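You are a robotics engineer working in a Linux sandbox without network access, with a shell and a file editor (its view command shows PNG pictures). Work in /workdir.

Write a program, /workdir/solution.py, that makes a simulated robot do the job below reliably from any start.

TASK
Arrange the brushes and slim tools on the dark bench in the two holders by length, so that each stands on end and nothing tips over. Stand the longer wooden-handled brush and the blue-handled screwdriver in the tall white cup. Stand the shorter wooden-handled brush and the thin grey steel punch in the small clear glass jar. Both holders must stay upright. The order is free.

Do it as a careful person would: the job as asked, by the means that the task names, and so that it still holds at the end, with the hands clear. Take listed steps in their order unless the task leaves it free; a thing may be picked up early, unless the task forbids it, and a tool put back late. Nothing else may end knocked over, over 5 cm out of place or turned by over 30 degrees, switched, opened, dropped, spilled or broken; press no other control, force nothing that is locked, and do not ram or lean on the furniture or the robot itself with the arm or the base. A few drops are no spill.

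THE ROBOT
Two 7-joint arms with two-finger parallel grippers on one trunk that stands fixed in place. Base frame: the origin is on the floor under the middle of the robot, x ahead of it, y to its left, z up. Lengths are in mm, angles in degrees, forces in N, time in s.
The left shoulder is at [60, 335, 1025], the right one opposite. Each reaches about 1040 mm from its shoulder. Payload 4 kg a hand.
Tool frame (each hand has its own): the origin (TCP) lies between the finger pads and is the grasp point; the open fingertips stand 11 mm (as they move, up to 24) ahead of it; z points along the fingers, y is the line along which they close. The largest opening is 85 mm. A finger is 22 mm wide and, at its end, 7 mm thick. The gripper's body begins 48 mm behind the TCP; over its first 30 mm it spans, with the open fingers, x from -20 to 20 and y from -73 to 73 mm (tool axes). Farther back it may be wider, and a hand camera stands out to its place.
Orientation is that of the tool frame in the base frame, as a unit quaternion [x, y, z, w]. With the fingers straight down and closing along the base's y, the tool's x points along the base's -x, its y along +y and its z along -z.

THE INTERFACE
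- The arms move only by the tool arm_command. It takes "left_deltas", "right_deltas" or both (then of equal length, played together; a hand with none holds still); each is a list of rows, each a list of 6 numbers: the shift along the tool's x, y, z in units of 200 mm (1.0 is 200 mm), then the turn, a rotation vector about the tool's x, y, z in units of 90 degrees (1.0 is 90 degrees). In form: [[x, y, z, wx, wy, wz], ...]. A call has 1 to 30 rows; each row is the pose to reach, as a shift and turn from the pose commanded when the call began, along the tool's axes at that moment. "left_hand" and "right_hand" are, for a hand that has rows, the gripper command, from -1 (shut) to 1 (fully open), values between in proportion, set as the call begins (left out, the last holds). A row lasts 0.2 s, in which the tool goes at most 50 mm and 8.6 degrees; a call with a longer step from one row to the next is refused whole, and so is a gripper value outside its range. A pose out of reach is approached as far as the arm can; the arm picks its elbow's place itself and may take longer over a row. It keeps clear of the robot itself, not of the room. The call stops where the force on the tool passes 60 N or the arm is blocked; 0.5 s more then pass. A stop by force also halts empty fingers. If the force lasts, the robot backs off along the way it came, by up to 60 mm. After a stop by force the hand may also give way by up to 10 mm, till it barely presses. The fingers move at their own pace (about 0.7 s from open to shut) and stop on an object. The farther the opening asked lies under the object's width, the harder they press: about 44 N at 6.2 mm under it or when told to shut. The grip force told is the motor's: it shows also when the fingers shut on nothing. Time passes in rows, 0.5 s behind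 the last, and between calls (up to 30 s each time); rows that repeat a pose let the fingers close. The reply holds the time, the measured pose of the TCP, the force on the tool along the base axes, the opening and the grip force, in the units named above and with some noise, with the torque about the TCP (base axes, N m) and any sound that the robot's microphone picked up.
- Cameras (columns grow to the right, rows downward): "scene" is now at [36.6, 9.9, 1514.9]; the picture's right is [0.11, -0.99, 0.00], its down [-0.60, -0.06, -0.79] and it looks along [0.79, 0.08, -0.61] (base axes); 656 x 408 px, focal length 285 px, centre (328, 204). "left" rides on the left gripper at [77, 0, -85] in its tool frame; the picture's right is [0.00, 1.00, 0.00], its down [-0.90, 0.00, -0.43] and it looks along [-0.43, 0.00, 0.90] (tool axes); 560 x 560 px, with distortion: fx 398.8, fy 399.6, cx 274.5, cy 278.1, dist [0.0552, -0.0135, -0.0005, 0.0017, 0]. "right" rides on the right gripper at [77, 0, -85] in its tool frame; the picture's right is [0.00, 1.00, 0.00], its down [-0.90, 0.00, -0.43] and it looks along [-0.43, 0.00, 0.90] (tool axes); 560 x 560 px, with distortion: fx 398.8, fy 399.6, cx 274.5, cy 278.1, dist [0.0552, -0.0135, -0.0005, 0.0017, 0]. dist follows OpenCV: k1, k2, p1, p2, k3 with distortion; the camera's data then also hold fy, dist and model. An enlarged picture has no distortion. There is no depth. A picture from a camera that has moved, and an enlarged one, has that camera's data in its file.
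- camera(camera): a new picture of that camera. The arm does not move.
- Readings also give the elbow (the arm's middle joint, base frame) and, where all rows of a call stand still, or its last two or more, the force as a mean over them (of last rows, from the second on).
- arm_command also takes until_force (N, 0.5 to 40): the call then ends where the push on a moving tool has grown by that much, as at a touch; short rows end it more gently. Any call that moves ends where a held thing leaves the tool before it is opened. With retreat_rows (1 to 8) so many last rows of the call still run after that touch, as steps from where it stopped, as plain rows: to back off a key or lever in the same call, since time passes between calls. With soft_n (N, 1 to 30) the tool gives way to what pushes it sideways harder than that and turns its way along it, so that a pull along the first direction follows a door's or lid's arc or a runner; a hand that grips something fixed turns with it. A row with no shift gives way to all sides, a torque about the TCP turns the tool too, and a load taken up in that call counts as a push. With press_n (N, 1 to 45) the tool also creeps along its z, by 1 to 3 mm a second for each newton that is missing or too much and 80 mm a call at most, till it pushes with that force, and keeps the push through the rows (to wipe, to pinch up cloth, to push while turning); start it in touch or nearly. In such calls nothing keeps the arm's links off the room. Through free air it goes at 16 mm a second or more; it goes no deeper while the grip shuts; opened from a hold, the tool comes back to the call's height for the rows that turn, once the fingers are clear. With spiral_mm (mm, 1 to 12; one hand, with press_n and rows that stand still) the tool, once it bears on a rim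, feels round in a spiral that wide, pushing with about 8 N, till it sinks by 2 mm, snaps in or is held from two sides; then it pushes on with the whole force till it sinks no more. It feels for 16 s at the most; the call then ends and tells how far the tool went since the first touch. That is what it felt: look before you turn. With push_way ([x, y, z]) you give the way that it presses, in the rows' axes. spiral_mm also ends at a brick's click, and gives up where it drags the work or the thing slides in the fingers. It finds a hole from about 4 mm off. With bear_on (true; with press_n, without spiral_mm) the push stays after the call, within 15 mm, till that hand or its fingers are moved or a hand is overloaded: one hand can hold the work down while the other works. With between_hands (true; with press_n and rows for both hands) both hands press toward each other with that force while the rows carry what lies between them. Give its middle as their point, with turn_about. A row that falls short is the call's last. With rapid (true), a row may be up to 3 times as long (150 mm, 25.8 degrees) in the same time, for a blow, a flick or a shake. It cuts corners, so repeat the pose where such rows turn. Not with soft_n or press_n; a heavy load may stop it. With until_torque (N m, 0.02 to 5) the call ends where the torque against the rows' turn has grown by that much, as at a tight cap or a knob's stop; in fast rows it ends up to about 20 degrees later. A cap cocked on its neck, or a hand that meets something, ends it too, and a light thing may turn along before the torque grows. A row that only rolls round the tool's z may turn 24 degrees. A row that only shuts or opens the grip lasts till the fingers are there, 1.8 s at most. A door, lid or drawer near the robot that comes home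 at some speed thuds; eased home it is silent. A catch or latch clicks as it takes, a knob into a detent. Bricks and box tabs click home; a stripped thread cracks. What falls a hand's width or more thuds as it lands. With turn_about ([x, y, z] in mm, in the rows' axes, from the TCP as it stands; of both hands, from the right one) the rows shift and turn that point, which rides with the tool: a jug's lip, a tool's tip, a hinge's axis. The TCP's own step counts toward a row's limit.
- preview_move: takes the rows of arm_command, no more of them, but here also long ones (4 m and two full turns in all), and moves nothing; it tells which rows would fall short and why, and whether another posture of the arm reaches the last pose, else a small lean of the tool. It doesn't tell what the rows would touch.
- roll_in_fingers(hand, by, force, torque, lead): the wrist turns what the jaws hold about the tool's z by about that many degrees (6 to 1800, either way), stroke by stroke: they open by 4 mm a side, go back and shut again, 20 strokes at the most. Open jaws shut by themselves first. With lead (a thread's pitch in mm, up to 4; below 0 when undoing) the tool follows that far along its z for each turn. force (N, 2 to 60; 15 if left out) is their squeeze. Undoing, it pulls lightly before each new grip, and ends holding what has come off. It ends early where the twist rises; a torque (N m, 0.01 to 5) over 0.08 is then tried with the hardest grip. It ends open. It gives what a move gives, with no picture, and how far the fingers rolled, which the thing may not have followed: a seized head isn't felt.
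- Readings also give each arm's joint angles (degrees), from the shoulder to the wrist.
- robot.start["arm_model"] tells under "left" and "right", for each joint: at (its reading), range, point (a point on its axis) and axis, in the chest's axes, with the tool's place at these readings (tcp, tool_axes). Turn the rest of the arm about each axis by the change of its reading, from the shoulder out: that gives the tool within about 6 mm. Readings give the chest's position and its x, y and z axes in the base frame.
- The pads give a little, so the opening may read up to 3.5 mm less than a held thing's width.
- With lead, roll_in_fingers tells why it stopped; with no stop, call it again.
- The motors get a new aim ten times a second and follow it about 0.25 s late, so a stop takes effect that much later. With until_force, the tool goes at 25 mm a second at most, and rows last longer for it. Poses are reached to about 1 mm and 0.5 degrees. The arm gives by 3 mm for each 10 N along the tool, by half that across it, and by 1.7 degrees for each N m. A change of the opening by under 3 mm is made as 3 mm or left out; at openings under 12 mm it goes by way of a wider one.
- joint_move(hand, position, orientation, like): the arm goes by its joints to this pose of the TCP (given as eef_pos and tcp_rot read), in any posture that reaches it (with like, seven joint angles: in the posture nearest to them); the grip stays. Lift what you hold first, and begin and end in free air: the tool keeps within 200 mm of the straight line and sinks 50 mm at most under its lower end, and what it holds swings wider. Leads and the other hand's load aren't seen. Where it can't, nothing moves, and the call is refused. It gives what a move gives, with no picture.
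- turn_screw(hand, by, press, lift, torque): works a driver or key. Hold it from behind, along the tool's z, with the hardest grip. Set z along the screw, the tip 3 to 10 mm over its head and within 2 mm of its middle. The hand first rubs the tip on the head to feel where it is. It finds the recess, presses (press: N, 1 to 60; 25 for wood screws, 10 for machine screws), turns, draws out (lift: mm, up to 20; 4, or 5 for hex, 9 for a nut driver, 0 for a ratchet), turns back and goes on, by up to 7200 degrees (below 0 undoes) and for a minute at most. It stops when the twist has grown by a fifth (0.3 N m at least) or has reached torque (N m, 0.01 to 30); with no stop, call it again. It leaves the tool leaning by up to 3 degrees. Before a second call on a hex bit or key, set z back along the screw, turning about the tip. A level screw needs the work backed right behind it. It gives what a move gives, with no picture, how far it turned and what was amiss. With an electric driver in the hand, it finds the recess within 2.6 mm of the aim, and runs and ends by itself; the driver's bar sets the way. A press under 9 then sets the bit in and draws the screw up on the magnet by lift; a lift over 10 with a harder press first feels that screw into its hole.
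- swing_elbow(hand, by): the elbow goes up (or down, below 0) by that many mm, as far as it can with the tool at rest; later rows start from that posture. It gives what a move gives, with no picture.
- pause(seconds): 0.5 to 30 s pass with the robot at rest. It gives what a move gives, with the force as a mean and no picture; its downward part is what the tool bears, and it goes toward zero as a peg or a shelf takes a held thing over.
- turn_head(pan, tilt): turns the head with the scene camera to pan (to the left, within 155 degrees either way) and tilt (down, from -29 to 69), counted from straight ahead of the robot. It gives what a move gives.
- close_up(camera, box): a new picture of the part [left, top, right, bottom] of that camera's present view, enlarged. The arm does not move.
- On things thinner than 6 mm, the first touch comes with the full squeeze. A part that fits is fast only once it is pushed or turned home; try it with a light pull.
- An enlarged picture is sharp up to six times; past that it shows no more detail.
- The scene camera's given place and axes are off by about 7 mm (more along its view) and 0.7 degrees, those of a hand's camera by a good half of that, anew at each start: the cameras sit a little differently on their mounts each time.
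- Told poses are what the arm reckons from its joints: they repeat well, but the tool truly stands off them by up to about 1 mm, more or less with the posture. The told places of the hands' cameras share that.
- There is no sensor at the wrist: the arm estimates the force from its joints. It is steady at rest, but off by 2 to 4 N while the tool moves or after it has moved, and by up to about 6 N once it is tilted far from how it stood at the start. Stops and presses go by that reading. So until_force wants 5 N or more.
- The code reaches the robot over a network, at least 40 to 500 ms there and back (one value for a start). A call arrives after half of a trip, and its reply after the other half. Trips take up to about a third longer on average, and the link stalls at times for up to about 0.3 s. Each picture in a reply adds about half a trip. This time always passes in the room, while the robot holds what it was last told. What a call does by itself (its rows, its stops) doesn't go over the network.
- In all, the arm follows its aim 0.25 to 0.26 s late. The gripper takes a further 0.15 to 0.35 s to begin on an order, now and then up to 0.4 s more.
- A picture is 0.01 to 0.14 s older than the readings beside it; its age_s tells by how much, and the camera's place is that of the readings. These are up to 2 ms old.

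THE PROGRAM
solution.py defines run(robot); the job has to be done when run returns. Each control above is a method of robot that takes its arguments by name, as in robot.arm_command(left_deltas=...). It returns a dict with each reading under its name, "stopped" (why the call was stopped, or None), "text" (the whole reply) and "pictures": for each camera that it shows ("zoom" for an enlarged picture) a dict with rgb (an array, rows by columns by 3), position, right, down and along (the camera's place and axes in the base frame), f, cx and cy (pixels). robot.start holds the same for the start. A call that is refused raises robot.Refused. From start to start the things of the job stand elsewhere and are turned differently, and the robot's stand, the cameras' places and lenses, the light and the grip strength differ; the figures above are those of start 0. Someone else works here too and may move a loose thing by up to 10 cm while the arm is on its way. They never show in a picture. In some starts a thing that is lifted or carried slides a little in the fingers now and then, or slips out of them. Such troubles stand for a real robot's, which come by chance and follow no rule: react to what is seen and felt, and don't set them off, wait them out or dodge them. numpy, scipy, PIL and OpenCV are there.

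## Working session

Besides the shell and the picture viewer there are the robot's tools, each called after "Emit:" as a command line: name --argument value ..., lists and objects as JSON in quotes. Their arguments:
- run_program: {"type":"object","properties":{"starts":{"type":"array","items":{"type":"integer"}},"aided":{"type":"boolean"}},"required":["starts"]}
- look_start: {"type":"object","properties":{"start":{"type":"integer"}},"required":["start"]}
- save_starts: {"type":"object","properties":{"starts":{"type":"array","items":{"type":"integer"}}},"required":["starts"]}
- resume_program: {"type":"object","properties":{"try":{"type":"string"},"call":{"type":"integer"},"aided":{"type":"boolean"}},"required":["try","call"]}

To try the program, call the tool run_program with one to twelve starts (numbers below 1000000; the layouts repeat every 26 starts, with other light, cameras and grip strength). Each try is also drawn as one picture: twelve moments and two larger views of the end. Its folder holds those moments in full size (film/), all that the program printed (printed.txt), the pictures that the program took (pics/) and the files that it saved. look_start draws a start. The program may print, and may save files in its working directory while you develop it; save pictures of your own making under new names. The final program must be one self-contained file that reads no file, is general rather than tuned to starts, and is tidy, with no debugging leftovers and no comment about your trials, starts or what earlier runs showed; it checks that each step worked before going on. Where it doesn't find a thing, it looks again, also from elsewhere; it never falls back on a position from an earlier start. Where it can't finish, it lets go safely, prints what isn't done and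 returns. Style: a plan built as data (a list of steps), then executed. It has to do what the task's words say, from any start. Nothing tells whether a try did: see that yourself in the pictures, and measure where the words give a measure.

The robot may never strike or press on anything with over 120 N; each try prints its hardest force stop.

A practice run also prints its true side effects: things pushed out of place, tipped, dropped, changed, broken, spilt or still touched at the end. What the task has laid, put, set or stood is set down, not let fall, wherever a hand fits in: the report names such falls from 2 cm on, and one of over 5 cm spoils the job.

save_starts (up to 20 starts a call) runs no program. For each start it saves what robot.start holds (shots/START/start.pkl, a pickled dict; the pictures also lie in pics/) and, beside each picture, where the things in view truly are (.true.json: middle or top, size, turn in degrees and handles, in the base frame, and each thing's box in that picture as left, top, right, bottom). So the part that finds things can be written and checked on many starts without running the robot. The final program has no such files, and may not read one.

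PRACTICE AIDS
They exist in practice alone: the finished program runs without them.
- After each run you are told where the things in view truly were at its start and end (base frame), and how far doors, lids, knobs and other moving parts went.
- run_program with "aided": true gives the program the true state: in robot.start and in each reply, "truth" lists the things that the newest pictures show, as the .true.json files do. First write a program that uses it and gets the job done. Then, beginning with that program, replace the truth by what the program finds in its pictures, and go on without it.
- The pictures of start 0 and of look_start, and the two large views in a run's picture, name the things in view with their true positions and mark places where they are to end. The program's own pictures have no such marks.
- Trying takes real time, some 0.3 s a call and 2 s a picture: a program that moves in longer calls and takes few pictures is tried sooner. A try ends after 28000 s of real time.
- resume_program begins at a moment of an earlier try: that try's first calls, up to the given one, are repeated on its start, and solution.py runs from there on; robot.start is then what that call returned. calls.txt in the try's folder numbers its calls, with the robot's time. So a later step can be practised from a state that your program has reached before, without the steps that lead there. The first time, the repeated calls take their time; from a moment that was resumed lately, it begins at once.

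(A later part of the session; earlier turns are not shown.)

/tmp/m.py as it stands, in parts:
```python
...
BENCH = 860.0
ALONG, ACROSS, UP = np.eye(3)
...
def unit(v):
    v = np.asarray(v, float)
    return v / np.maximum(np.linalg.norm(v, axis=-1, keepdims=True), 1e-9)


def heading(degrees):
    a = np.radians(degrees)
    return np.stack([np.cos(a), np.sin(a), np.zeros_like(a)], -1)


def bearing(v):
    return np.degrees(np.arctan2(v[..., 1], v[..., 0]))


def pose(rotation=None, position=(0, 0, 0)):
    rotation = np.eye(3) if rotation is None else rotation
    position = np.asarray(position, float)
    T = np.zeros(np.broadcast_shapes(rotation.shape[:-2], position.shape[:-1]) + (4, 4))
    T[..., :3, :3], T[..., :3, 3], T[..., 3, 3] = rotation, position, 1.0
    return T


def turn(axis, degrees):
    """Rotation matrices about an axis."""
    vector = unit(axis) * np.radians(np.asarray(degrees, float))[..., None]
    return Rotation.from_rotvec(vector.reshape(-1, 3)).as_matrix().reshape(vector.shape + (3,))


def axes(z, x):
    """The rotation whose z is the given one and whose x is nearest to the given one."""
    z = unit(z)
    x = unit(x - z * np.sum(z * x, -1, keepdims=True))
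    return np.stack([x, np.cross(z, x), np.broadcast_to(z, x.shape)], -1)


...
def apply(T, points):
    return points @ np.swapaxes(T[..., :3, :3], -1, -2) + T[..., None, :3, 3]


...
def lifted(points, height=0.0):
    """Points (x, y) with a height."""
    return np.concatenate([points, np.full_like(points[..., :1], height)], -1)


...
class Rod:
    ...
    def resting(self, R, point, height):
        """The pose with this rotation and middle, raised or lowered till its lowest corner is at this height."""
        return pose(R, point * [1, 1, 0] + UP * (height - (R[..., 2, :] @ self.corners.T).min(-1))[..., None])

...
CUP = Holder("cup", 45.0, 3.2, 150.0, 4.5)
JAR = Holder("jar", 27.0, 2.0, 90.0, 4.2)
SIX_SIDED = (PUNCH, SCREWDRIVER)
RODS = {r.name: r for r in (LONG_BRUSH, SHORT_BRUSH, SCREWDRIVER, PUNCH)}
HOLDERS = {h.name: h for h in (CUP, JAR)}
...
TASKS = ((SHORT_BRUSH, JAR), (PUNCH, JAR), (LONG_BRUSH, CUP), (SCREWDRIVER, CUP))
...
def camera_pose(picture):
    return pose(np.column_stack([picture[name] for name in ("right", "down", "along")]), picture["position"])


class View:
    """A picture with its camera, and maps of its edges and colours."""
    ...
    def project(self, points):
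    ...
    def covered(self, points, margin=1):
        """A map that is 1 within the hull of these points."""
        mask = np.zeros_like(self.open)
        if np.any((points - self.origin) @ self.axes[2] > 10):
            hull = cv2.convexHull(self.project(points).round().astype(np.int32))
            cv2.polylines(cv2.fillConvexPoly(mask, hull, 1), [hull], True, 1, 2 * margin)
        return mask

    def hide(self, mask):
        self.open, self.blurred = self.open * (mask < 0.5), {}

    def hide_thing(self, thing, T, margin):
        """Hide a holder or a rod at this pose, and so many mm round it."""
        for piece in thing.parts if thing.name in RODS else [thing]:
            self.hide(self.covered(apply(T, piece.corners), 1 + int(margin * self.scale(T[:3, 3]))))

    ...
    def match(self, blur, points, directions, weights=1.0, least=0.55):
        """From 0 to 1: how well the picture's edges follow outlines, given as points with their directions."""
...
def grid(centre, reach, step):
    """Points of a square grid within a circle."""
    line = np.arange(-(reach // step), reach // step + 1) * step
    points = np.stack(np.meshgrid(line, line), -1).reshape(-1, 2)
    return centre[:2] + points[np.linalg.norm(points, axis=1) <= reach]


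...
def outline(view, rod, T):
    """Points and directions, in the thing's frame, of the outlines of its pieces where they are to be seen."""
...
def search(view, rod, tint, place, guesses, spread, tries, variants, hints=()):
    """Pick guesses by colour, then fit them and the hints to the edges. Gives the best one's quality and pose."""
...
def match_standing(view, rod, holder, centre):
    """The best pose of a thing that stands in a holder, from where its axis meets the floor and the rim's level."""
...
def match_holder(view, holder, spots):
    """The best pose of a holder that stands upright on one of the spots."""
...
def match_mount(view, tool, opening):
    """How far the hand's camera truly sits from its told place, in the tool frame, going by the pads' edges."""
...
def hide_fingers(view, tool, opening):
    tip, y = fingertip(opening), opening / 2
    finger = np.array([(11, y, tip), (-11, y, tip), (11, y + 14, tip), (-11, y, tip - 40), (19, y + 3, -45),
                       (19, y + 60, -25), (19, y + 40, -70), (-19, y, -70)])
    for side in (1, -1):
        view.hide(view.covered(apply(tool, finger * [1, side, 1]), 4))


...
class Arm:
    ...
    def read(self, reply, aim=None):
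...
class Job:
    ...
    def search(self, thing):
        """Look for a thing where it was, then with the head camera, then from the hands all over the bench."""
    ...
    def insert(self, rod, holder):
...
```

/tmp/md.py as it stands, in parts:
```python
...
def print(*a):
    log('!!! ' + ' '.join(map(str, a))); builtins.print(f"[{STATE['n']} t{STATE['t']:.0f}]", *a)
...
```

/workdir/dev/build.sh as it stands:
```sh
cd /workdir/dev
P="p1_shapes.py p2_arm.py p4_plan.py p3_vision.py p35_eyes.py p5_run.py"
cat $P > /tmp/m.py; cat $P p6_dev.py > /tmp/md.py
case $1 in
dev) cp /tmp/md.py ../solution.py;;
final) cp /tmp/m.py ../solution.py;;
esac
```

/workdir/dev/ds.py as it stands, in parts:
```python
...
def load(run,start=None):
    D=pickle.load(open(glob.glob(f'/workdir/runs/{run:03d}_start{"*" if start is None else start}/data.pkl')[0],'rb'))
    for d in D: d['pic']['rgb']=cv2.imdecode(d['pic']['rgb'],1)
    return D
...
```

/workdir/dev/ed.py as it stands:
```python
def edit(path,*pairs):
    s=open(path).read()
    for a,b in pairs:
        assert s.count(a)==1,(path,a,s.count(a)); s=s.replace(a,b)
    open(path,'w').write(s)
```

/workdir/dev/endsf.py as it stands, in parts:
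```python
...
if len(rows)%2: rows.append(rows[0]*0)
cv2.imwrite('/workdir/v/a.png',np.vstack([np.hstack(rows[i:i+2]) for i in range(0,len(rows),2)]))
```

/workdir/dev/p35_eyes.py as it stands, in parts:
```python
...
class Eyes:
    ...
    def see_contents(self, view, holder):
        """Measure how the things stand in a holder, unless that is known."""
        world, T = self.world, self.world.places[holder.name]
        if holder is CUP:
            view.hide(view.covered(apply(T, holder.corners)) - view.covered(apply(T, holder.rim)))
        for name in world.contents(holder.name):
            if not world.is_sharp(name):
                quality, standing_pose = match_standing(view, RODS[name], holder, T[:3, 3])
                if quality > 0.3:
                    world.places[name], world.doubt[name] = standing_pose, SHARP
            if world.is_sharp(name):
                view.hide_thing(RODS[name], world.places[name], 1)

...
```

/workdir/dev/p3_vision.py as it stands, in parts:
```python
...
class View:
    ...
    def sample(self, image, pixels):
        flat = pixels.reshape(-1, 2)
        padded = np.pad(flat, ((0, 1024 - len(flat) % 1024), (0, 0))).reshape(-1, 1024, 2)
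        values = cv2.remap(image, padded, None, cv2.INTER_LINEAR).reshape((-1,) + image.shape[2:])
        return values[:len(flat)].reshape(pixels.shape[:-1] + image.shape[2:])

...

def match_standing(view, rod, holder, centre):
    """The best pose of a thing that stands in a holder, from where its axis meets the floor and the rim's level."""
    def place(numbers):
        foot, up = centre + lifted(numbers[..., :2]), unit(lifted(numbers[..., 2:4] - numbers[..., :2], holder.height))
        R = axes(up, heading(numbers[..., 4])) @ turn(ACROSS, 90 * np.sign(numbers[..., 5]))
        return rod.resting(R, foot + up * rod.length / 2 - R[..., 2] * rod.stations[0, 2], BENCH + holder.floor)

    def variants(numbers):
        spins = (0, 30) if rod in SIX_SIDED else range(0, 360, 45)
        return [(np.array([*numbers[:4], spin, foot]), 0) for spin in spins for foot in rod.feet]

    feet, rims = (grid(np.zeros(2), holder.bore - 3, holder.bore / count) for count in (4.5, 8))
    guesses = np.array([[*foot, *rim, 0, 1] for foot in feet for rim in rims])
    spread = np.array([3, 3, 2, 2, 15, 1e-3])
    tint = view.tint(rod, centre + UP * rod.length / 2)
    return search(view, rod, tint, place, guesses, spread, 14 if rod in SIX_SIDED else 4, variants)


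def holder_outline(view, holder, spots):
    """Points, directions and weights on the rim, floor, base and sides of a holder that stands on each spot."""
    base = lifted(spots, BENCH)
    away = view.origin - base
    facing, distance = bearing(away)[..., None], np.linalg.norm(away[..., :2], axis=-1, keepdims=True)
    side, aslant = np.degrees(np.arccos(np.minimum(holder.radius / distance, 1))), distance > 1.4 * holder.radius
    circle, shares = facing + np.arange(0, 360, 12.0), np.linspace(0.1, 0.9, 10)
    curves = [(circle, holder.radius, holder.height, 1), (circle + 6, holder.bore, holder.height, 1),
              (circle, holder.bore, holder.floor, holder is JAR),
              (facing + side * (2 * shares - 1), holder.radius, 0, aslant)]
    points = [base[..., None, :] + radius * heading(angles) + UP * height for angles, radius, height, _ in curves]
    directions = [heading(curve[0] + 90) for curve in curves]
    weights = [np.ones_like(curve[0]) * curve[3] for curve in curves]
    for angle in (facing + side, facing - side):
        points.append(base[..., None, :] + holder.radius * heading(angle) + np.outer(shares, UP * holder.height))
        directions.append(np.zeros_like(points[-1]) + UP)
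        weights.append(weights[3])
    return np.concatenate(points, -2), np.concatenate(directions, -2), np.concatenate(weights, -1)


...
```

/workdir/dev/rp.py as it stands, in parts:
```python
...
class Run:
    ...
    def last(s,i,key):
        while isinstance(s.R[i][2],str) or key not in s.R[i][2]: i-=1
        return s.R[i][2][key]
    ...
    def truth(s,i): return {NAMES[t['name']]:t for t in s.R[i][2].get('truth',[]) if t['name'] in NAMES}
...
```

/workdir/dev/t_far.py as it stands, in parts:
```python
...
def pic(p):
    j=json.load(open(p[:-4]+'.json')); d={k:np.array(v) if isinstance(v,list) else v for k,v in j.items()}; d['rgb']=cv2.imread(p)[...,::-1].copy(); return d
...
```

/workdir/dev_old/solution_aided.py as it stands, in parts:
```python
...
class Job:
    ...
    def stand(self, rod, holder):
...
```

```bash
cd /workdir; python - <<'E'
import re,glob,numpy as np
rows=[]
for f in sorted(glob.glob('runs/*/trace.txt')):
    if int(f[5:8])<16: continue
    for l in open(f):
        m=re.search(r'standing (.*) q([\d.\-]+) \[(.*?)\] yaw(\S+) el(\S+) up\S+ ERR\[(.*?)\] dyaw(\S+) tilt(\S+)',l)
        if m:
            e=np.array(eval('['+m[6]+']')); rows.append((f[5:-10],m[1],float(m[2]),np.linalg.norm(e[:2]),e[2],float(m[5]),m[8]))
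for n in ('long brush','short brush','punch','screwdriver'):
    r=[x for x in rows if x[1]==n and x[2]>.3]; e=np.array([x[3] for x in r]); q=np.array([x[2] for x in rows if x[1]==n])
    print(n,len(r),'err pct',np.percentile(e,[50,75,90,97,100]).round(1),'q pct',np.percentile(q,[0,3,10,50,90]).round(2))
    print('   ',[(x[0],x[2],round(x[3]),x[5],x[6]) for x in r if x[3]>7][:30])
E
python - <<'E'
import sys; sys.path.insert(0,'/workdir/dev')
from rp import *
r=Run('026_start105')
i=max(i for i,x in enumerate(r.R) if x[0]=='camera'); print(r.truth(i))
E
```

```text
long brush 180 err pct [ 1.5  2.5  5.3 18.5 27. ] q pct [0.28 0.35 0.37 0.49 0.58]
    [('016_start9', 0.42, 26, 85.0, '75'), ('016_start9', 0.4, 20, 82.0, '75'), ('016_start9', 0.37, 25, 85.0, '75'), ('017_start32', 0.37, 15, -81.0, '90'), ('017_start32', 0.36, 15, -81.0, '90'), ('017_start35', 0.35, 12, -77.0, '76'), ('017_start35', 0.35, 12, -77.0, '76'), ('017_start36', 0.36, 16, 88.0, '74'), ('017_start36', 0.38, 15, 88.0, '74'), ('020_start87', 0.38, 23, 84.0, '74'), ('020_start87', 0.37, 24, 85.0, '74'), ('020_start87', 0.38, 27, 81.0, '74'), ('026_start110', 0.4, 10, 81.0, '90')]
short brush 177 err pct [ 1.5  2.1  2.8  4.9 13.2] q pct [0.33 0.37 0.46 0.57 0.64]
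    [('019_start60', 0.49, 10, 87.0, '89'), ('026_start105', 0.33, 13, -83.0, '104'), ('026_start105', 0.35, 12, 80.0, '104')]
punch 122 err pct [ 3.   6.2 10.7 14.9 30.8] q pct [0.14 0.29 0.37 0.57 0.71]
    [('016_start10', 0.66, 11, -77.0, '96'), ('016_start12', 0.77, 7, -72.0, '73'), ('016_start6', 0.32, 30, -74.0, '90'), ('016_start7', 0.46, 10, -76.0, '95'), ('017_start26', 0.48, 14, -66.0, '108'), ('017_start29', 0.69, 10, -75.0, '70'), ('017_start31', 0.56, 20, -84.0, '94'), ('018_start26', 0.31, 9, -80.0, '106'), ('018_start34', 0.34, 7, -78.0, '92'), ('018_start52', 0.43, 10, -76.0, '110'), ('018_start53', 0.83, 7, -72.0, '87'), ('018_start54', 0.79, 13, -83.0, '65'), ('019_start56', 0.59, 8, -74.0, '95'), ('019_start57', 0.5, 7, -78.0, '96'), ('019_start57', 0.49, 8, -77.0, '96'), ('019_start60', 0.58, 12, -68.0, '94'), ('019_start62', 0.57, 8, -75.0, '98'), ('019_start64', 0.43, 12, -77.0, '87'), ('020_start104', 0.64, 13, -71.0, '90'), ('020_start81', 0.67, 10, -76.0, '98'), ('020_start84', 0.35, 8, -81.0, '110'), ('020_start85', 0.57, 10, -80.0, '99'), ('020_start88', 0.55, 14, -77.0, '94'), ('020_start90', 0.55, 15, -70.0, '87'), ('026_start105', 0.45, 15, -69.0, '95'), ('026_start107', 0.59, 10, -74.0, '97'), ('026_start108', 0.73, 9, -75.0, '87'), ('026_start111', 0.53, 13, -71.0, '97'), ('026_start115', 0.44, 31, -79.0, '96')]
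screwdriver 120 err pct [ 6.3 12.8 24.4 31.6 36.5] q pct [0.28 0.38 0.45 0.56 0.62]
    [('016_start10', 0.47, 12, -81.0, '90'), ('016_start10', 0.45, 13, -78.0, '90'), ('016_start11', 0.47, 19, -76.0, '96'), ('016_start11', 0.48, 18, -77.0, '96'), ('016_start12', 0.57, 9, -87.0, '93'), ('016_start12', 0.59, 8, -87.0, '93'), ('016_start9', 0.45, 34, -67.0, '90'), ('016_start9', 0.44, 30, -72.0, '90'), ('017_start27', 0.71, 14, -76.0, '95'), ('017_start27', 0.7, 14, -76.0, '95'), ('017_start28', 0.56, 9, -86.0, '90'), ('017_start29', 0.61, 12, -78.0, '95'), ('017_start29', 0.59, 12, -78.0, '95'), ('017_start30', 0.57, 7, -88.0, '94'), ('017_start34', 0.58, 8, -87.0, '89'), ('017_start35', 0.44, 32, -66.0, '94'), ('017_start35', 0.45, 32, -66.0, '94'), ('017_start37', 0.49, 21, -74.0, '95'), ('017_start37', 0.51, 18, -77.0, '95'), ('018_start54', 0.57, 13, -87.0, '80'), ('018_start54', 0.56, 12, -87.0, '80'), ('019_start56', 0.59, 8, -84.0, '94'), ('019_start62', 0.45, 22, -75.0, '91'), ('019_start62', 0.45, 23, -75.0, '91'), ('019_start63', 0.58, 13, -79.0, '96'), ('019_start63', 0.64, 16, -74.0, '96'), ('019_start64', 0.56, 11, -86.0, '89'), ('019_start64', 0.56, 12, -86.0, '89'), ('019_start79', 0.58, 11, -80.0, '91'), ('019_start79', 0.58, 12, -79.0, '91')]
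{'short brush': {'name': 'paste brush', 'centre': [773.0, -37.0, 930.0], 'size': [130.0, 16.0, 24.0], 'yaw': -140.0, 'tilt': 104, 'foot_top_z': [864.0, 996.0]}, 'jar': {'name': 'catch jar', 'centre': [769.0, -40.0, 905.0], 'size': [54.0, 54.0, 90.0], 'yaw': 106.0, 'tilt': 0, 'foot_top_z': [860.0, 950.0]}, 'punch': {'name': 'pin punch', 'centre': [762.0, -26.0, 933.0], 'size': [140.0, 12.0, 10.0], 'yaw': -54.0, 'tilt': 95, 'foot_top_z': [863.0, 1004.0]}, 'long brush': {'name': 'brass brush', 'centre': [865.0, -216.0, 960.0], 'size': [200.0, 22.0, 30.0], 'yaw': 146.0, 'tilt': 76, 'foot_top_z': [860.0, 1061.0]}, 'cup': {'name': 'condensate cup', 'centre': [840.0, -199.0, 935.0], 'size': [90.0, 88.0, 150.0], 'yaw': 173.0, 'tilt': 0, 'foot_top_z': [860.0, 1010.0]}, 'screwdriver': {'name': 'screwdriver', 'centre': [825.0, -184.0, 954.0], 'size': [180.0, 28.0, 24.0], 'yaw': -39.0, 'tilt': 95, 'foot_top_z': [863.0, 1045.0]}}
```

```bash
cd /workdir; cat > dev/mk_stand.py <<'E'
"""Data set of holder views with true places of the contents -> /workdir/dev/stand.pkl"""
import sys,re,glob,json; sys.path.insert(0,'/workdir/dev')
from rp import *
from t_far import pic
D=[]
def add(tag,p,tool,mount,holder,near,truth,full):
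    v=View(p,tool[:3,:3]@mount); hide_fingers(v,tool,85.)
    q,T=match_holder(v,holder,grid(np.array(near[:2],float),12,1))
    if q>.25: D.append(dict(tag=tag,pic=dict(p,rgb=cv2.imencode('.png',p['rgb'])[1]),tool=tool,mount=mount,holder=holder.name,T=T,truth=truth,near=np.array(near),full=full))
for f in sorted(glob.glob('/workdir/runs/*/trace.txt')):
    name=f.split('/')[-2]
    if int(name[:3]) not in (12,16,17,18,19,20,26): continue
    calls={}; n=None
    for l in open(f):
        if m:=re.match(r'(\d+) --- camera',l): n=int(m[1])
        if m:=re.search(r'standing (.*) q',l): calls.setdefault(n,[]).append(m[1])
    if not calls: continue
    r=Run(name); seen=set()
    for n,rods in calls.items():
        h=r.R[n][1]['camera']; t=r.truth(n); holder=dict((a.name,b) for a,b in TASKS)[rods[0]]
        if r.last(n,h+'_width')<80 or holder.name not in t or any(x not in t for x in rods) or (tuple(rods) in seen and len(rods)>1): continue
        seen.add(tuple(rods)); p=r.pic(n); tool=camera_pose(p)@r.tic[h]
        add(f'{name}:{n}',p,tool,r.mount[h],holder,t[holder.name]['centre'],{x:t[x] for x in rods},True)
END={13:[(927,-57,929),(923,-70),(909,-80,934),(854,-208,965),(844,-196),(821,-193,954)],14:[(935,-116,929),(934,-101),(931,-93,928),(938,-367,960),(910,-355),(889,-346,954)],
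15:[(866,-35,930),(865,-29),(850,-24,934),(1011,-210,960),(982,-219),(961,-222,954)],16:[(802,190,929),(789,187),(776,177,934),(678,-52,964),(659,-49),(638,-40,954)],
17:[(979,157,929),(976,148),(968,134,934),(909,-36,959),(882,-43),(883,-65,954)],18:[(825,106,929),(824,116),(814,129,934),(848,-117,960),(818,-120),(815,-96,954)],
19:[(737,37,929),(731,49),(735,65,934),(699,-181,964),(687,-197),(677,-218,954)],20:[(797,413,929),(791,404),(781,391,934),(729,-105,964),(713,-93),(694,-81,954)],
21:[(787,255,928),(777,261),(779,264,931),(812,-105,960),(790,-125),(788,-148,954)],22:[(578,123,929),(568,121),(551,124,934),(620,16,960),(606,-11),(594,-31,954)],
23:[(915,99,930),(912,93),(897,100,934),(541,-257,964),(523,-263),(501,-269,954)],24:[(982,104,929),(976,92),(984,92,928),(1011,-253,959),(984,-248),None],
25:[(770,351,929),(755,356),(747,355,928),(1036,-70,960),(1010,-83),None]}
for s,(sb,jar,pu,lb,cup,sd) in END.items():
    d=glob.glob(f'/workdir/runs/0{27 if s<19 else 32}_start{s}')[0]; st=pickle.load(open(f'/workdir/shots/{s}/start.pkl','rb'))
    pics=[p for p in sorted(glob.glob(d+'/pics/*.png')) if 'left' in p or 'right' in p]
    items=[(pics[-2],CUP,cup,{'long brush':lb,'screwdriver':sd}),(pics[-1],JAR,jar,{'short brush':sb,'punch':pu})]
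    items+=[(f'{d}/pics/{n}_right.png',CUP,cup,{'long brush':lb}) for n in {24:(241,259,285),25:(173,191,237)}.get(s,())]
    for f,holder,near,t in items:
        h='left' if 'left' in f.split('/')[-1] else 'right'; T0=pose(Rotation.from_quat(st[h+'_tcp_rot']).as_matrix(),st[h+'_eef_pos']); p0=st['pictures'][h]
        p=pic(f); add(f'{s}:{f[-13:-4]}',p,camera_pose(p)@np.linalg.inv(camera_pose(p0))@T0,match_mount(View(p0),T0,85.)[1],holder,near,{k:{'centre':c} for k,c in t.items() if c},False)
pickle.dump(D,open('/workdir/dev/stand.pkl','wb')); print(len(D),Counter(tuple(d['truth']) for d in D))
E
OMP_NUM_THREADS=1 timeout 570 python dev/mk_stand.py
cat > dev/t_stand.py <<'E'
"""Evaluate match_standing on stand.pkl:  t_stand.py MODULE 'long brush,short brush' [all]"""
import sys,pickle,time,importlib; sys.path[:0]=['/tmp','/workdir/dev']
from multiprocessing import Pool
import numpy as np,cv2
M=importlib.import_module(sys.argv[1]); which=sys.argv[2].split(',')
D=pickle.load(open('/workdir/dev/stand.pkl','rb'))
def view(d):
    v=M.View(dict(d['pic'],rgb=cv2.imdecode(d['pic']['rgb'],1)),d['tool'][:3,:3]@d['mount']); M.hide_fingers(v,d['tool'],85.)
    h=M.HOLDERS[d['holder']]
    if h is M.CUP: v.hide(v.covered(M.apply(d['T'],h.corners))-v.covered(M.apply(d['T'],h.rim)))
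    return v,h
def one(d):
    v,h=view(d); out=[]
    for n,t in d['truth'].items():
        if n not in which and not any(x in which for x in list(d['truth'])[1:]): continue
        t0=time.process_time(); q,T=M.match_standing(v,M.RODS[n],h,d['T'][:3,3]); dt=time.process_time()-t0
        e=(T[:2,3]-d['T'][:2,3])-(np.array(t['centre'][:2])-d['near'][:2])
        out.append(dict(tag=d['tag'],rod=n,n=len(d['truth']),q=q,e=np.linalg.norm(e),dt=dt,T=T,dtilt=np.degrees(np.arccos(T[2,2]))-t.get('tilt',np.nan)))
        v.hide_thing(M.RODS[n],T,1)
    return out
if __name__=='__main__':
    S=[d for d in D if any(n in which for n in d['truth']) and ('all' in sys.argv or len(d['truth'])==1)]
    with Pool(2) as p: R=[r for o in p.map(one,S,2) for r in o]
    pickle.dump(R,open(f'/tmp/stand_{sys.argv[1]}.pkl','wb'))
    for n in which:
      for k in (1,2):
        r=[x for x in R if x['rod']==n and x['n']==k]
        if not r: continue
        print(n,k,len(r),'err',np.percentile([x['e'] for x in r],[50,75,90,97,100]).round(1),'q',np.percentile([x['q'] for x in r],[0,3,10,50,90]).round(2),'dtilt',np.nanpercentile(np.abs([x['dtilt'] for x in r]),[50,90,100]).round(1),'t',np.mean([x['dt'] for x in r]).round(1))
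        print('    ',[(x['tag'],round(float(x['q']),2),round(x['e'])) for x in r if x['e']>(6 if 'brush' in n else 15)])
E
```

```text
303 Counter({('short brush', 'punch'): 77, ('long brush', 'screwdriver'): 76, ('long brush',): 75, ('short brush',): 65, ('punch',): 9, ('screwdriver',): 1})
```

```bash
cd /workdir; cp /tmp/m.py /tmp/m21.py; OMP_NUM_THREADS=1 timeout 570 python dev/t_stand.py m21 'long brush,short brush'
```

```text
long brush 1 75 err [ 0.9  1.8 25.2 48.7 51.2] q [0.28 0.37 0.4  0.5  0.61] dtilt [ 0.5  6.4 22. ] t 1.4
     [('016_start9:141', 0.41, 27), ('017_start32:160', 0.33, 6), ('019_start58:152', 0.38, 7), ('020_start87:148', 0.38, 25), ('026_start110:122', 0.37, 10), ('24:304_right', 0.4, 41), ('24:241_right', 0.4, 25), ('24:259_right', 0.41, 42), ('24:285_right', 0.4, 40), ('25:238_right', 0.45, 51), ('25:173_right', 0.46, 51), ('25:191_right', 0.46, 51)]
short brush 1 65 err [0.5 0.8 1.1 1.3 6.3] q [0.35 0.5  0.53 0.58 0.65] dtilt [ 0.3  0.8 15.8] t 1.2
     [('020_start85:74', 0.35, 6)]
```

```bash
cd /workdir; cat dev/ed.py; python - <<'E'
import sys; sys.path.insert(0,'dev')
from ed import edit
edit('dev/p3_vision.py',
('''    return search(view, rod, tint, place, guesses, spread, 14 if rod in SIX_SIDED else 4, variants)
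''','''    # Colour does not tell a lean along the line of sight, so the far rim, the near rim and the middle each get a try.
    sides = np.sign(guesses[:, 2:4] @ (centre - view.origin)[:2]) * (np.hypot(*guesses[:, 2:4].T) > holder.bore - 12)
    return max((search(view, rod, tint, place, guesses[sides == side], spread, 8 if rod in SIX_SIDED else 4, variants)
                for side in (1, -1, 0)), key=lambda fit: fit[0])
'''))
E
sh dev/build.sh none; OMP_NUM_THREADS=1 timeout 570 python dev/t_stand.py m 'long brush,short brush'
```

```text
def edit(path,*pairs):
    s=open(path).read()
    for a,b in pairs:
        assert s.count(a)==1,(path,a,s.count(a)); s=s.replace(a,b)
    open(path,'w').write(s)
long brush 1 75 err [ 0.8  1.8  3.   3.8 10.3] q [0.28 0.41 0.46 0.52 0.66] dtilt [0.4 2.8 9.1] t 3.9
     [('019_start58:152', 0.41, 10), ('24:241_right', 0.61, 8)]
short brush 1 65 err [0.5 0.8 1.1 1.3 6.3] q [0.35 0.5  0.53 0.59 0.65] dtilt [ 0.3  0.8 15.8] t 2.9
     [('020_start85:74', 0.35, 6)]
```

```bash
cd /workdir; cat > dev/show_stand.py <<'E'
import sys; tags=sys.argv[2:]; sys.argv=['','m',sys.argv[1]]; sys.path.insert(0,'/workdir/dev')
from t_stand import *
R=pickle.load(open('/tmp/stand_m.pkl','rb')); R=[r for r in R if r['rod'] in which]
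R=[r for r in R if r['tag'] in tags] if tags else sorted(R,key=lambda r:-r['e'])[:6]+sorted(R,key=lambda r:r['q'])[:6]
tiles=[]
for r in R:
    d=next(d for d in D if d['tag']==r['tag']); v,h=view(d); im=cv2.resize(cv2.imdecode(d['pic']['rgb'],1)[...,::-1],None,fx=2,fy=2,interpolation=cv2.INTER_CUBIC)
    pts,_=M.outline(v,M.RODS[r['rod']],r['T'])
    for x,y in (v.project(M.apply(r['T'],pts))+.5)*2-.5: cv2.circle(im,(int(round(x)),int(round(y))),2,(0,255,0),-1)
    c=(v.project(d['T'][:3,3][None]+[0,0,h.height])[0]*2).astype(int); im=cv2.getRectSubPix(im,(600,600),(float(c[0]),float(c[1]-30)))
    cv2.putText(im,f"{r['tag']} q{r['q']:.2f} e{r['e']:.0f} dt{r['dtilt']:.0f}",(5,30),0,0.9,(255,255,255),2); tiles.append(cv2.resize(im,(450,450)))
while len(tiles)%4: tiles.append(tiles[0]*0)
cv2.imwrite('/workdir/v/a.png',np.vstack([np.hstack(tiles[i:i+4]) for i in range(0,len(tiles),4)]))
E
OMP_NUM_THREADS=1 python dev/show_stand.py 'long brush,short brush'
```

```text
(no output)
```

View /workdir/v/a.png

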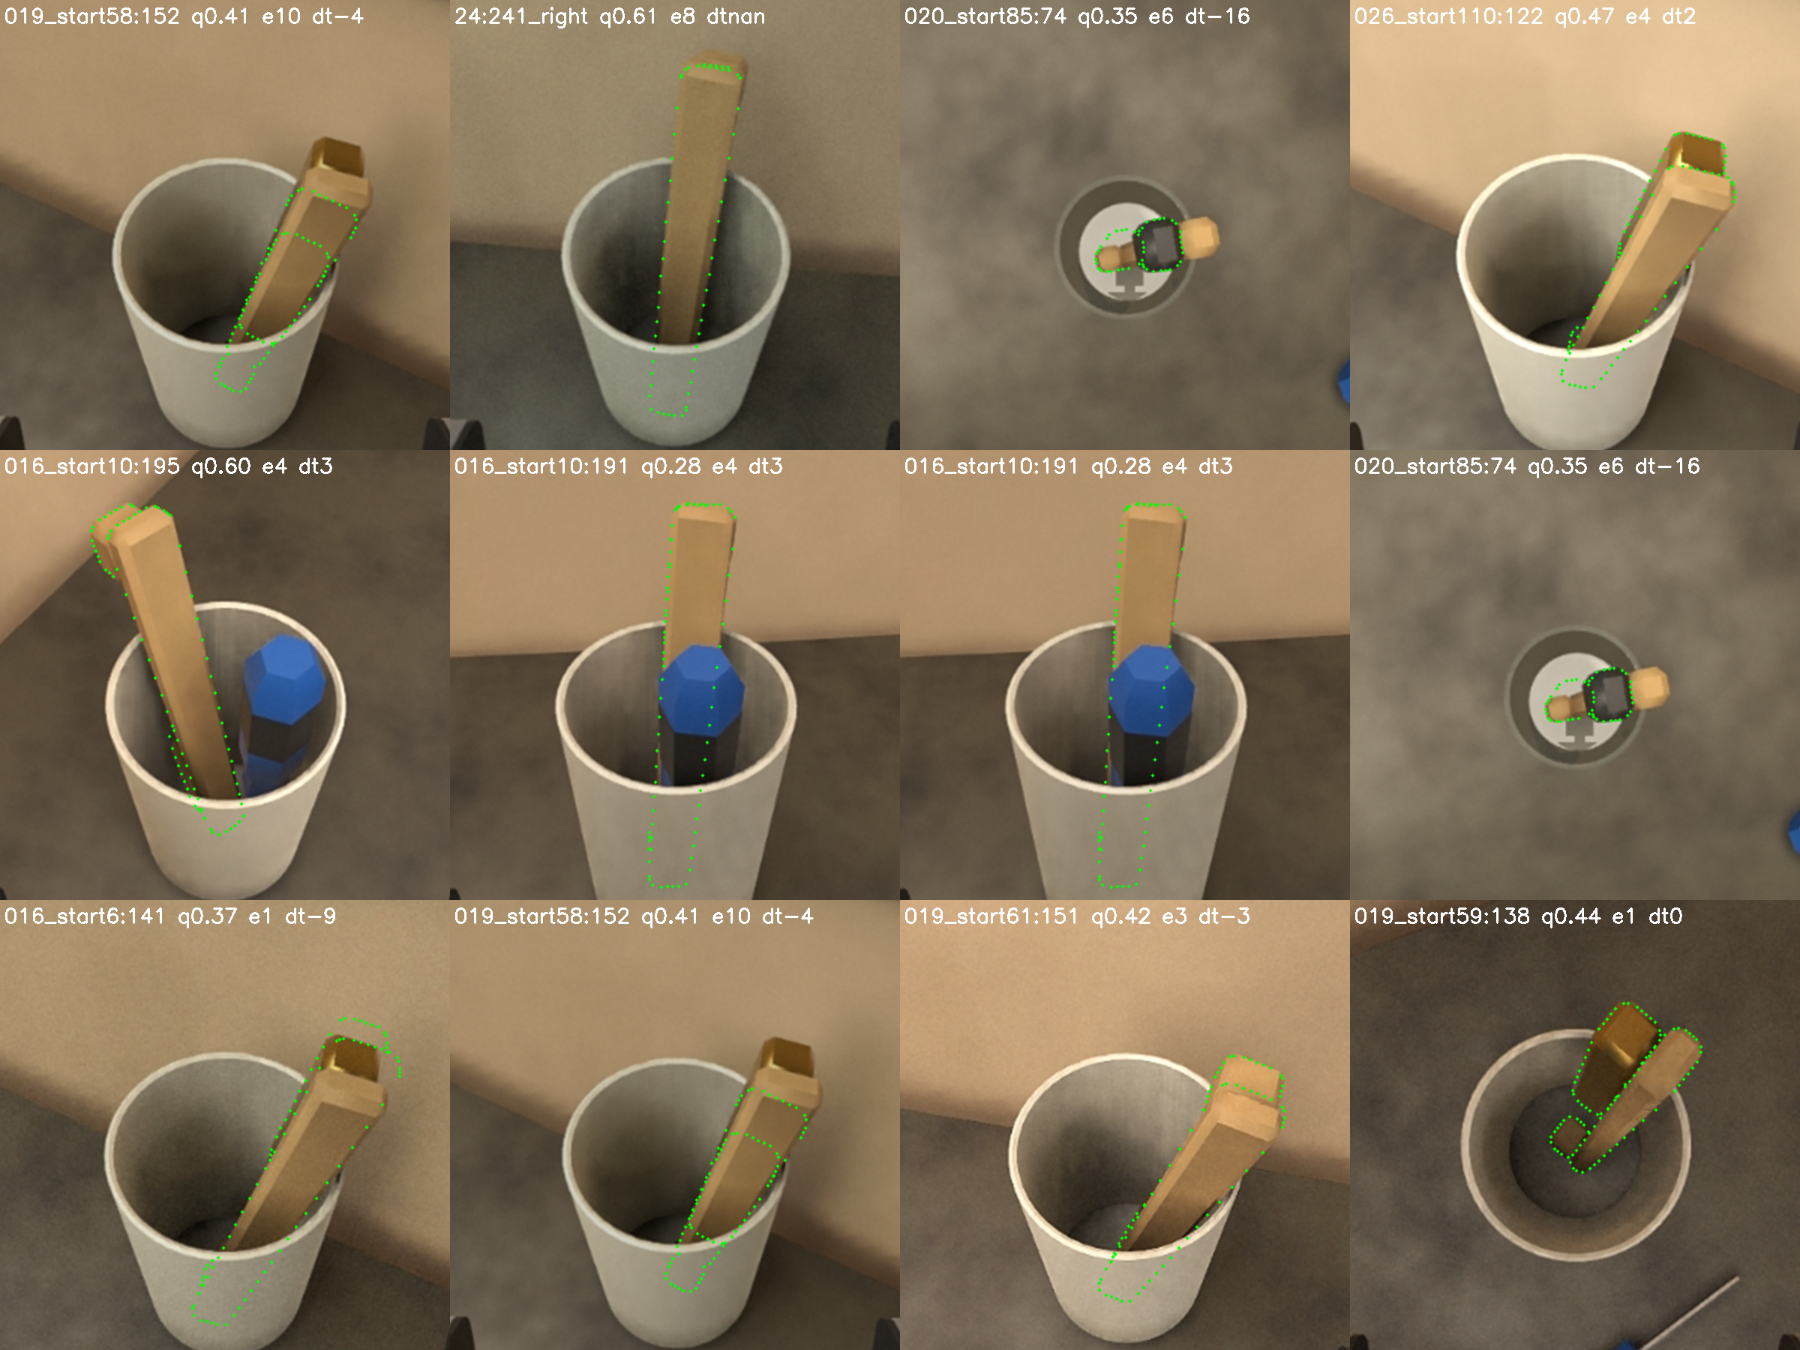

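```bash
cd /workdir; cat > /tmp/gap.py <<'E'
import sys,re; sys.argv=['','m','long brush,short brush']; sys.path.insert(0,'/workdir/dev')
from t_stand import *
R=pickle.load(open('/tmp/stand_m.pkl','rb'))
for d in D:
    name,n=d['tag'].split(':'); d['foot']={}
    if d['full']:
        for l in open(f'/workdir/runs/{name}/trace.txt'):
            if (m:=re.match(r'(\d+) ',l)) and int(m[1])>int(n): break
            if m:=re.search(r'held (.*) q.* el(\S+) ',l): d['foot'][m[1]]=-int(np.sign(float(m[2])))
pickle.dump(D,open('/workdir/dev/stand.pkl','wb'))
for n in which:
    out=[]
    for r in R:
        if r['rod']!=n: continue
        d=next(d for d in D if d['tag']==r['tag']); h=M.HOLDERS[d['holder']]; P=M.apply(r['T'],M.RODS[n].skin)-d['T'][:3,3]
        rad=np.hypot(P[:,0],P[:,1]); top=h.bore-rad[(P[:,2]<h.height+3)&(P[:,2]>h.height-30)].max(); low=h.bore-rad[P[:,2]<h.height-30].max()
        out.append((round(top,1),round(low,1),r['tag'],round(float(r['q']),2),round(r['e']),round(np.degrees(np.arccos(abs(r['T'][2,0])))),d['foot'].get(n),-int(np.sign(r['T'][2,0]))))
    out.sort(); print(n,np.percentile([o[0] for o in out],[5,25,50,75,95]))
    for o in out[:5]+out[-10:]: print('   ',*o)
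    print('  foot differs',[o[2:] for o in out if o[6] and o[6]!=o[7]])
E
OMP_NUM_THREADS=1 python /tmp/gap.py
```

```text
Traceback (most recent call last):
  File "/tmp/gap.py", line 9, in <module>
    if m:=re.search(r'held (.*) q.* el(\S+) ',l): d['foot'][m[1]]=-int(np.sign(float(m[2])))
                                                                   ~~~^^^^^^^^^^^^^^^^^^^^^^
ValueError: cannot convert float NaN to integer
```

```bash
cd /workdir; grep -h "elnan" runs/0[12]*/trace.txt | head -3; sed -i 's/ el(\\S+) /  *el(-?\\d+) /' /tmp/gap.py; OMP_NUM_THREADS=1 python /tmp/gap.py
```

```text
      held long brush q0.65 [739.8, 131.6, 1120.8] yaw-135 elnan up-0.0 ERR[-0.2, 0.6, -1.2] dyaw54.9 tilt90 foot moved [4.0, 0.3, 2.2] 0.3s
      held long brush q0.74 [741.5, 132.9, 1124.2] yaw-141 elnan up-0.0 ERR[0.5, 0.9, -0.8] dyaw51.0 tilt90 foot moved [-0.7, -0.0, 0.8] 0.3s
      held short brush q0.62 [860.7, 297.5, 1029.2] yaw86 elnan up-0.0 ERR[-1.3, -1.5, -3.8] dyaw-25.7 tilt90 foot moved [0.1, 0.0, 0.2] 0.4s
long brush [-17.4  -1.2   0.9   1.4   2.6]
    -23.9 -9.8 026_start113:193 0.74 2 23 1 -1
    -18.0 -8.3 026_start109:138 0.55 1 18 1 -1
    -17.7 -4.6 012_start2:194 0.48 1 18 -1 -1
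    -17.4 -5.1 020_start83:165 0.5 1 16 1 -1
    -17.4 -5.0 017_start31:155 0.5 0 17 1 -1
    1.7 18.4 020_start84:223 0.67 2 10 -1 -1
    1.8 8.4 019_start78:168 0.48 0 10 -1 -1
    2.0 0.6 020_start87:148 0.58 3 11 1 1
    2.1 8.8 012_start4:161 0.49 0 10 -1 -1
    2.5 9.0 026_start115:179 0.52 0 10 -1 -1
    2.6 2.6 24:304_right 0.63 3 12 None 1
    2.6 8.9 019_start56:167 0.5 0 10 -1 -1
    2.8 1.8 24:285_right 0.65 3 12 None 1
    2.8 2.7 24:259_right 0.64 2 12 None 1
    3.5 12.2 24:241_right 0.61 8 20 None 1
  foot differs [('026_start113:193', 0.74, 2, 23, 1, -1), ('026_start109:138', 0.55, 1, 18, 1, -1), ('020_start83:165', 0.5, 1, 16, 1, -1), ('017_start31:155', 0.5, 0, 17, 1, -1), ('016_start10:191', 0.28, 4, 14, 1, -1), ('017_start29:157', 0.63, 1, 15, 1, -1), ('017_start36:139', 0.61, 2, 16, -1, 1), ('020_start88:143', 0.68, 1, 16, -1, 1), ('026_start114:146', 0.55, 1, 17, -1, 1), ('019_start62:149', 0.61, 1, 16, -1, 1), ('026_start106:151', 0.46, 0, 16, -1, 1), ('018_start54:154', 0.5, 1, 16, -1, 1), ('020_start80:165', 0.5, 1, 15, -1, 1)]
short brush [1.22 1.7  2.   2.3  3.02]
    1.1 7.2 018_start53:68 0.59 0 10 1 1
    1.2 5.1 026_start113:73 0.68 2 13 -1 -1
    1.2 7.1 017_start29:77 0.56 0 10 1 1
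    1.2 8.2 017_start35:61 0.6 1 14 -1 -1
    1.3 7.1 020_start82:58 0.54 0 10 1 1
    2.6 7.6 026_start108:62 0.55 1 9 1 1
    2.6 8.1 019_start61:66 0.58 1 10 -1 -1
    2.7 7.1 017_start33:78 0.56 0 9 1 1
    2.7 7.5 019_start78:65 0.63 1 8 1 1
    2.7 7.6 020_start81:64 0.54 0 9 1 1
    2.7 8.1 026_start111:56 0.56 0 10 -1 -1
    3.1 7.8 017_start37:60 0.61 1 8 1 1
    3.3 7.5 018_start54:63 0.56 0 9 1 1
    12.1 7.6 020_start85:74 0.35 6 5 -1 -1
    14.7 9.2 026_start105:217 0.6 0 0 1 1
  foot differs [('012_start6:64', 0.63, 1, 11, 1, -1)]
```

```bash
cd /workdir; cat > /tmp/last.py <<'E'
import sys,re; sys.path.insert(0,'/workdir/dev')
from rp import *
D=pickle.load(open('/workdir/dev/stand.pkl','rb')); cache={}
def tool(R,i,h):
    while isinstance(R[i][2],str) or h+'_eef_pos' not in R[i][2]: i-=1
    return pose(Rotation.from_quat(R[i][2][h+'_tcp_rot']).as_matrix(),R[i][2][h+'_eef_pos'])
for d in D:
    name,n=d['tag'].split(':'); d['last']={}
    if not d['full']: continue
    if name not in cache: cache={name:pickle.load(open(f'/workdir/runs/{name}/replies.pkl','rb'))}
    R=cache[name]; held={}; k=0
    for l in open(f'/workdir/runs/{name}/trace.txt'):
        if m:=re.match(r'(\d+) ',l):
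            k=int(m[1])
            if k>int(n): break
        if (m:=re.search(r'held (.*) q\S+ (\[.*?\]) yaw(\S+) el(-?\d+) ',l)): held[m[1]]=(k,eval(m[2]),float(m[3]),float(m[4]))
    for rod,(k,p,yaw,el) in held.items():
        h=R[k][1]['camera']; A=tool(R,k,h); x=np.cos(np.radians(el))*heading(yaw)+np.sin(np.radians(el))*UP
        z=unit(-A[:3,2]+x*(x@A[:3,2])); T=pose(np.column_stack([x,np.cross(z,x),z]),p)
        j=next((j for j in range(k,int(n)) if R[j][1].get(h+'_hand',-1)>-1),None)
        if j: d['last'][rod]=tool(R,j,h)@np.linalg.inv(A)@T
pickle.dump(D,open('/workdir/dev/stand.pkl','wb'))
for n in ('long brush','short brush'):
    e=[np.linalg.norm(d['last'][n][:2,3]-d['truth'][n]['centre'][:2]) for d in D if n in d['last'] and list(d['truth'])==[n]]
    print(n,len(e),np.percentile(e,[10,25,50,75,90,100]).round(1))
E
OMP_NUM_THREADS=1 python /tmp/last.py
python - <<'E'
import sys; sys.path.insert(0,'dev')
from ed import edit
s=open('dev/p3_vision.py').read()
a=s.index('def match_standing'); b=s.index('def holder_outline')
s=s[:a]+'''def match_standing(view, rod, holder, centre, last):
    """The best pose of a thing that stands in a holder, from where its axis meets the floor and the rim's level."""
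    def place(numbers):
        foot, up = centre + lifted(numbers[..., :2]), unit(lifted(numbers[..., 2:4] - numbers[..., :2], holder.height))
        R = axes(up, heading(numbers[..., 4])) @ turn(ACROSS, 90 * np.sign(numbers[..., 5]))
        return rod.resting(R, foot + up * rod.length / 2 - R[..., 2] * rod.stations[0, 2], BENCH + holder.floor)

    def variants(numbers):
        spins = (0, 30) if rod in SIX_SIDED else range(0, 360, 45)
        return [(np.array([*numbers[:4], bearing(last[:3, 2]) + spin, foot]), 0) for spin in spins for foot in rod.feet]

    def likelihood(fit):
        """The quality of a fit, less if it reaches through the wall or does not lean on it."""
        points = apply(fit[1], rod.skin) - centre
        play = holder.bore - np.hypot(*points[points[:, 2] < holder.height, :2].T).max()
        return fit[0] - 0.01 * np.clip(abs(play) - 3, 0, 10)

    feet, rims = (grid(np.zeros(2), holder.bore - 3, holder.bore / count) for count in (4.5, 8))
    guesses = np.array([[*foot, *rim, 0, 1] for foot in feet for rim in rims])
    middle = apply(last, rod.stations[:1] * UP)[0] - centre
    former = middle + np.outer(np.array([holder.floor, holder.height]) - middle[2], last[:3, 0] / last[2, 0])
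    # Colour does not tell a lean along the line of sight, so the far rim, the near rim and the middle each get a try.
    sides = np.sign(guesses[:, 2:4] @ (centre - view.origin)[:2]) * (np.hypot(*guesses[:, 2:4].T) > holder.bore - 12)
    groups = [guesses[sides == side] for side in (1, -1, 0)] + [np.array([[*former[:, :2].ravel(), 0, 1]])]
    spread, tint = np.array([3, 3, 2, 2, 15, 1e-3]), view.tint(rod, centre + UP * rod.length / 2)
    tries = 8 if rod in SIX_SIDED else 4
    return max((search(view, rod, tint, place, group, spread, tries, variants) for group in groups), key=likelihood)


'''+s[b:]
open('dev/p3_vision.py','w').write(s)
edit('dev/p35_eyes.py',("match_standing(view, RODS[name], holder, T[:3, 3])","match_standing(view, RODS[name], holder, T[:3, 3], world.places[name])"))
edit('dev/t_stand.py',("M.match_standing(v,M.RODS[n],h,d['T'][:3,3])","M.match_standing(v,M.RODS[n],h,d['T'][:3,3],d['last'].get(n,M.pose(M.turn(M.ACROSS,90),d['T'][:3,3]+[0,0,90])))"))
E
sh dev/build.sh none; OMP_NUM_THREADS=1 timeout 500 python dev/t_stand.py m 'long brush,short brush'
```

```text
long brush 67 [ 1.5  2.3 24.4 29.6 31.3 35.6]
short brush 65 [ 0.5  1.1  2.3  4.  15.5 23.6]
long brush 1 75 err [0.9 1.4 3.  3.5 7.7] q [0.29 0.44 0.46 0.52 0.66] dtilt [0.4 1.2 4.9] t 3.7
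     [('24:241_right', 0.61, 8)]
short brush 1 65 err [0.5 0.7 1.1 1.3 6.3] q [0.35 0.5  0.54 0.59 0.65] dtilt [ 0.3  0.8 15.8] t 2.8
     [('020_start85:74', 0.35, 6)]
```

```bash
cd /workdir; python - <<'E'
import sys; sys.path.insert(0,'dev')
from ed import edit
edit('dev/p3_vision.py',("former = middle + np.outer(np.array([holder.floor, holder.height]) - middle[2], last[:3, 0] / last[2, 0])","former = middle + np.outer(np.array([holder.floor, holder.height]) - middle[2], last[:3, 0] * np.sign(last[2, 0]))"))
E
sh dev/build.sh none; cat > /tmp/c85.py <<'E'
import sys; sys.argv=['','m','short brush']; sys.path.insert(0,'/workdir/dev')
from t_stand import *
s0=M.search
def s(view,rod,tint,place,g,*a):
    r=s0(view,rod,tint,place,g,*a); px=view.project(M.apply(r[1],rod.stations)); pts,dirs=M.outline(view,rod,r[1])
    print(len(g),round(r[0],2),r[1][:3,3].round(1),r[1][:3,0].round(2),'paint',(view.sample(tint,px)@rod.paint).round(2),'edges',view.match(0,M.apply(r[1],pts),dirs@r[1][:3,:3].T).round(2)); return r
M.search=s
d=next(d for d in D if d['tag']=='020_start85:74'); print(d['truth'],d['last']['short brush'].round(2)); one(d)
E
OMP_NUM_THREADS=1 python /tmp/c85.py
```

```text
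{'short brush': {'name': 'paste brush', 'centre': [313.0, 591.0, 930.0], 'size': [130.0, 16.0, 24.0], 'yaw': 21.0, 'tilt': 101, 'foot_top_z': [864.0, 996.0]}} [[ 1.6000e-01 -9.2000e-01  3.6000e-01  3.1188e+02]
 [ 6.0000e-02 -3.5000e-01 -9.3000e-01  5.9121e+02]
 [ 9.8000e-01  1.8000e-01 -0.0000e+00  9.3251e+02]
 [ 0.0000e+00  0.0000e+00  0.0000e+00  1.0000e+00]]
2070 0.25 [304.6 589.3 928.4] [0.32 0.12 0.94] paint 0.37 edges 0.37
2070 0.25 [304.6 589.3 928.4] [0.32 0.12 0.94] paint 0.37 edges 0.37
2565 0.35 [306.8 589.9 928.7] [0.08 0.03 1.  ] paint 0.41 edges 0.48
1 0.25 [308.2 583.9 929.2] [-0.16 -0.05 -0.99] paint 0.42 edges 0.31
```

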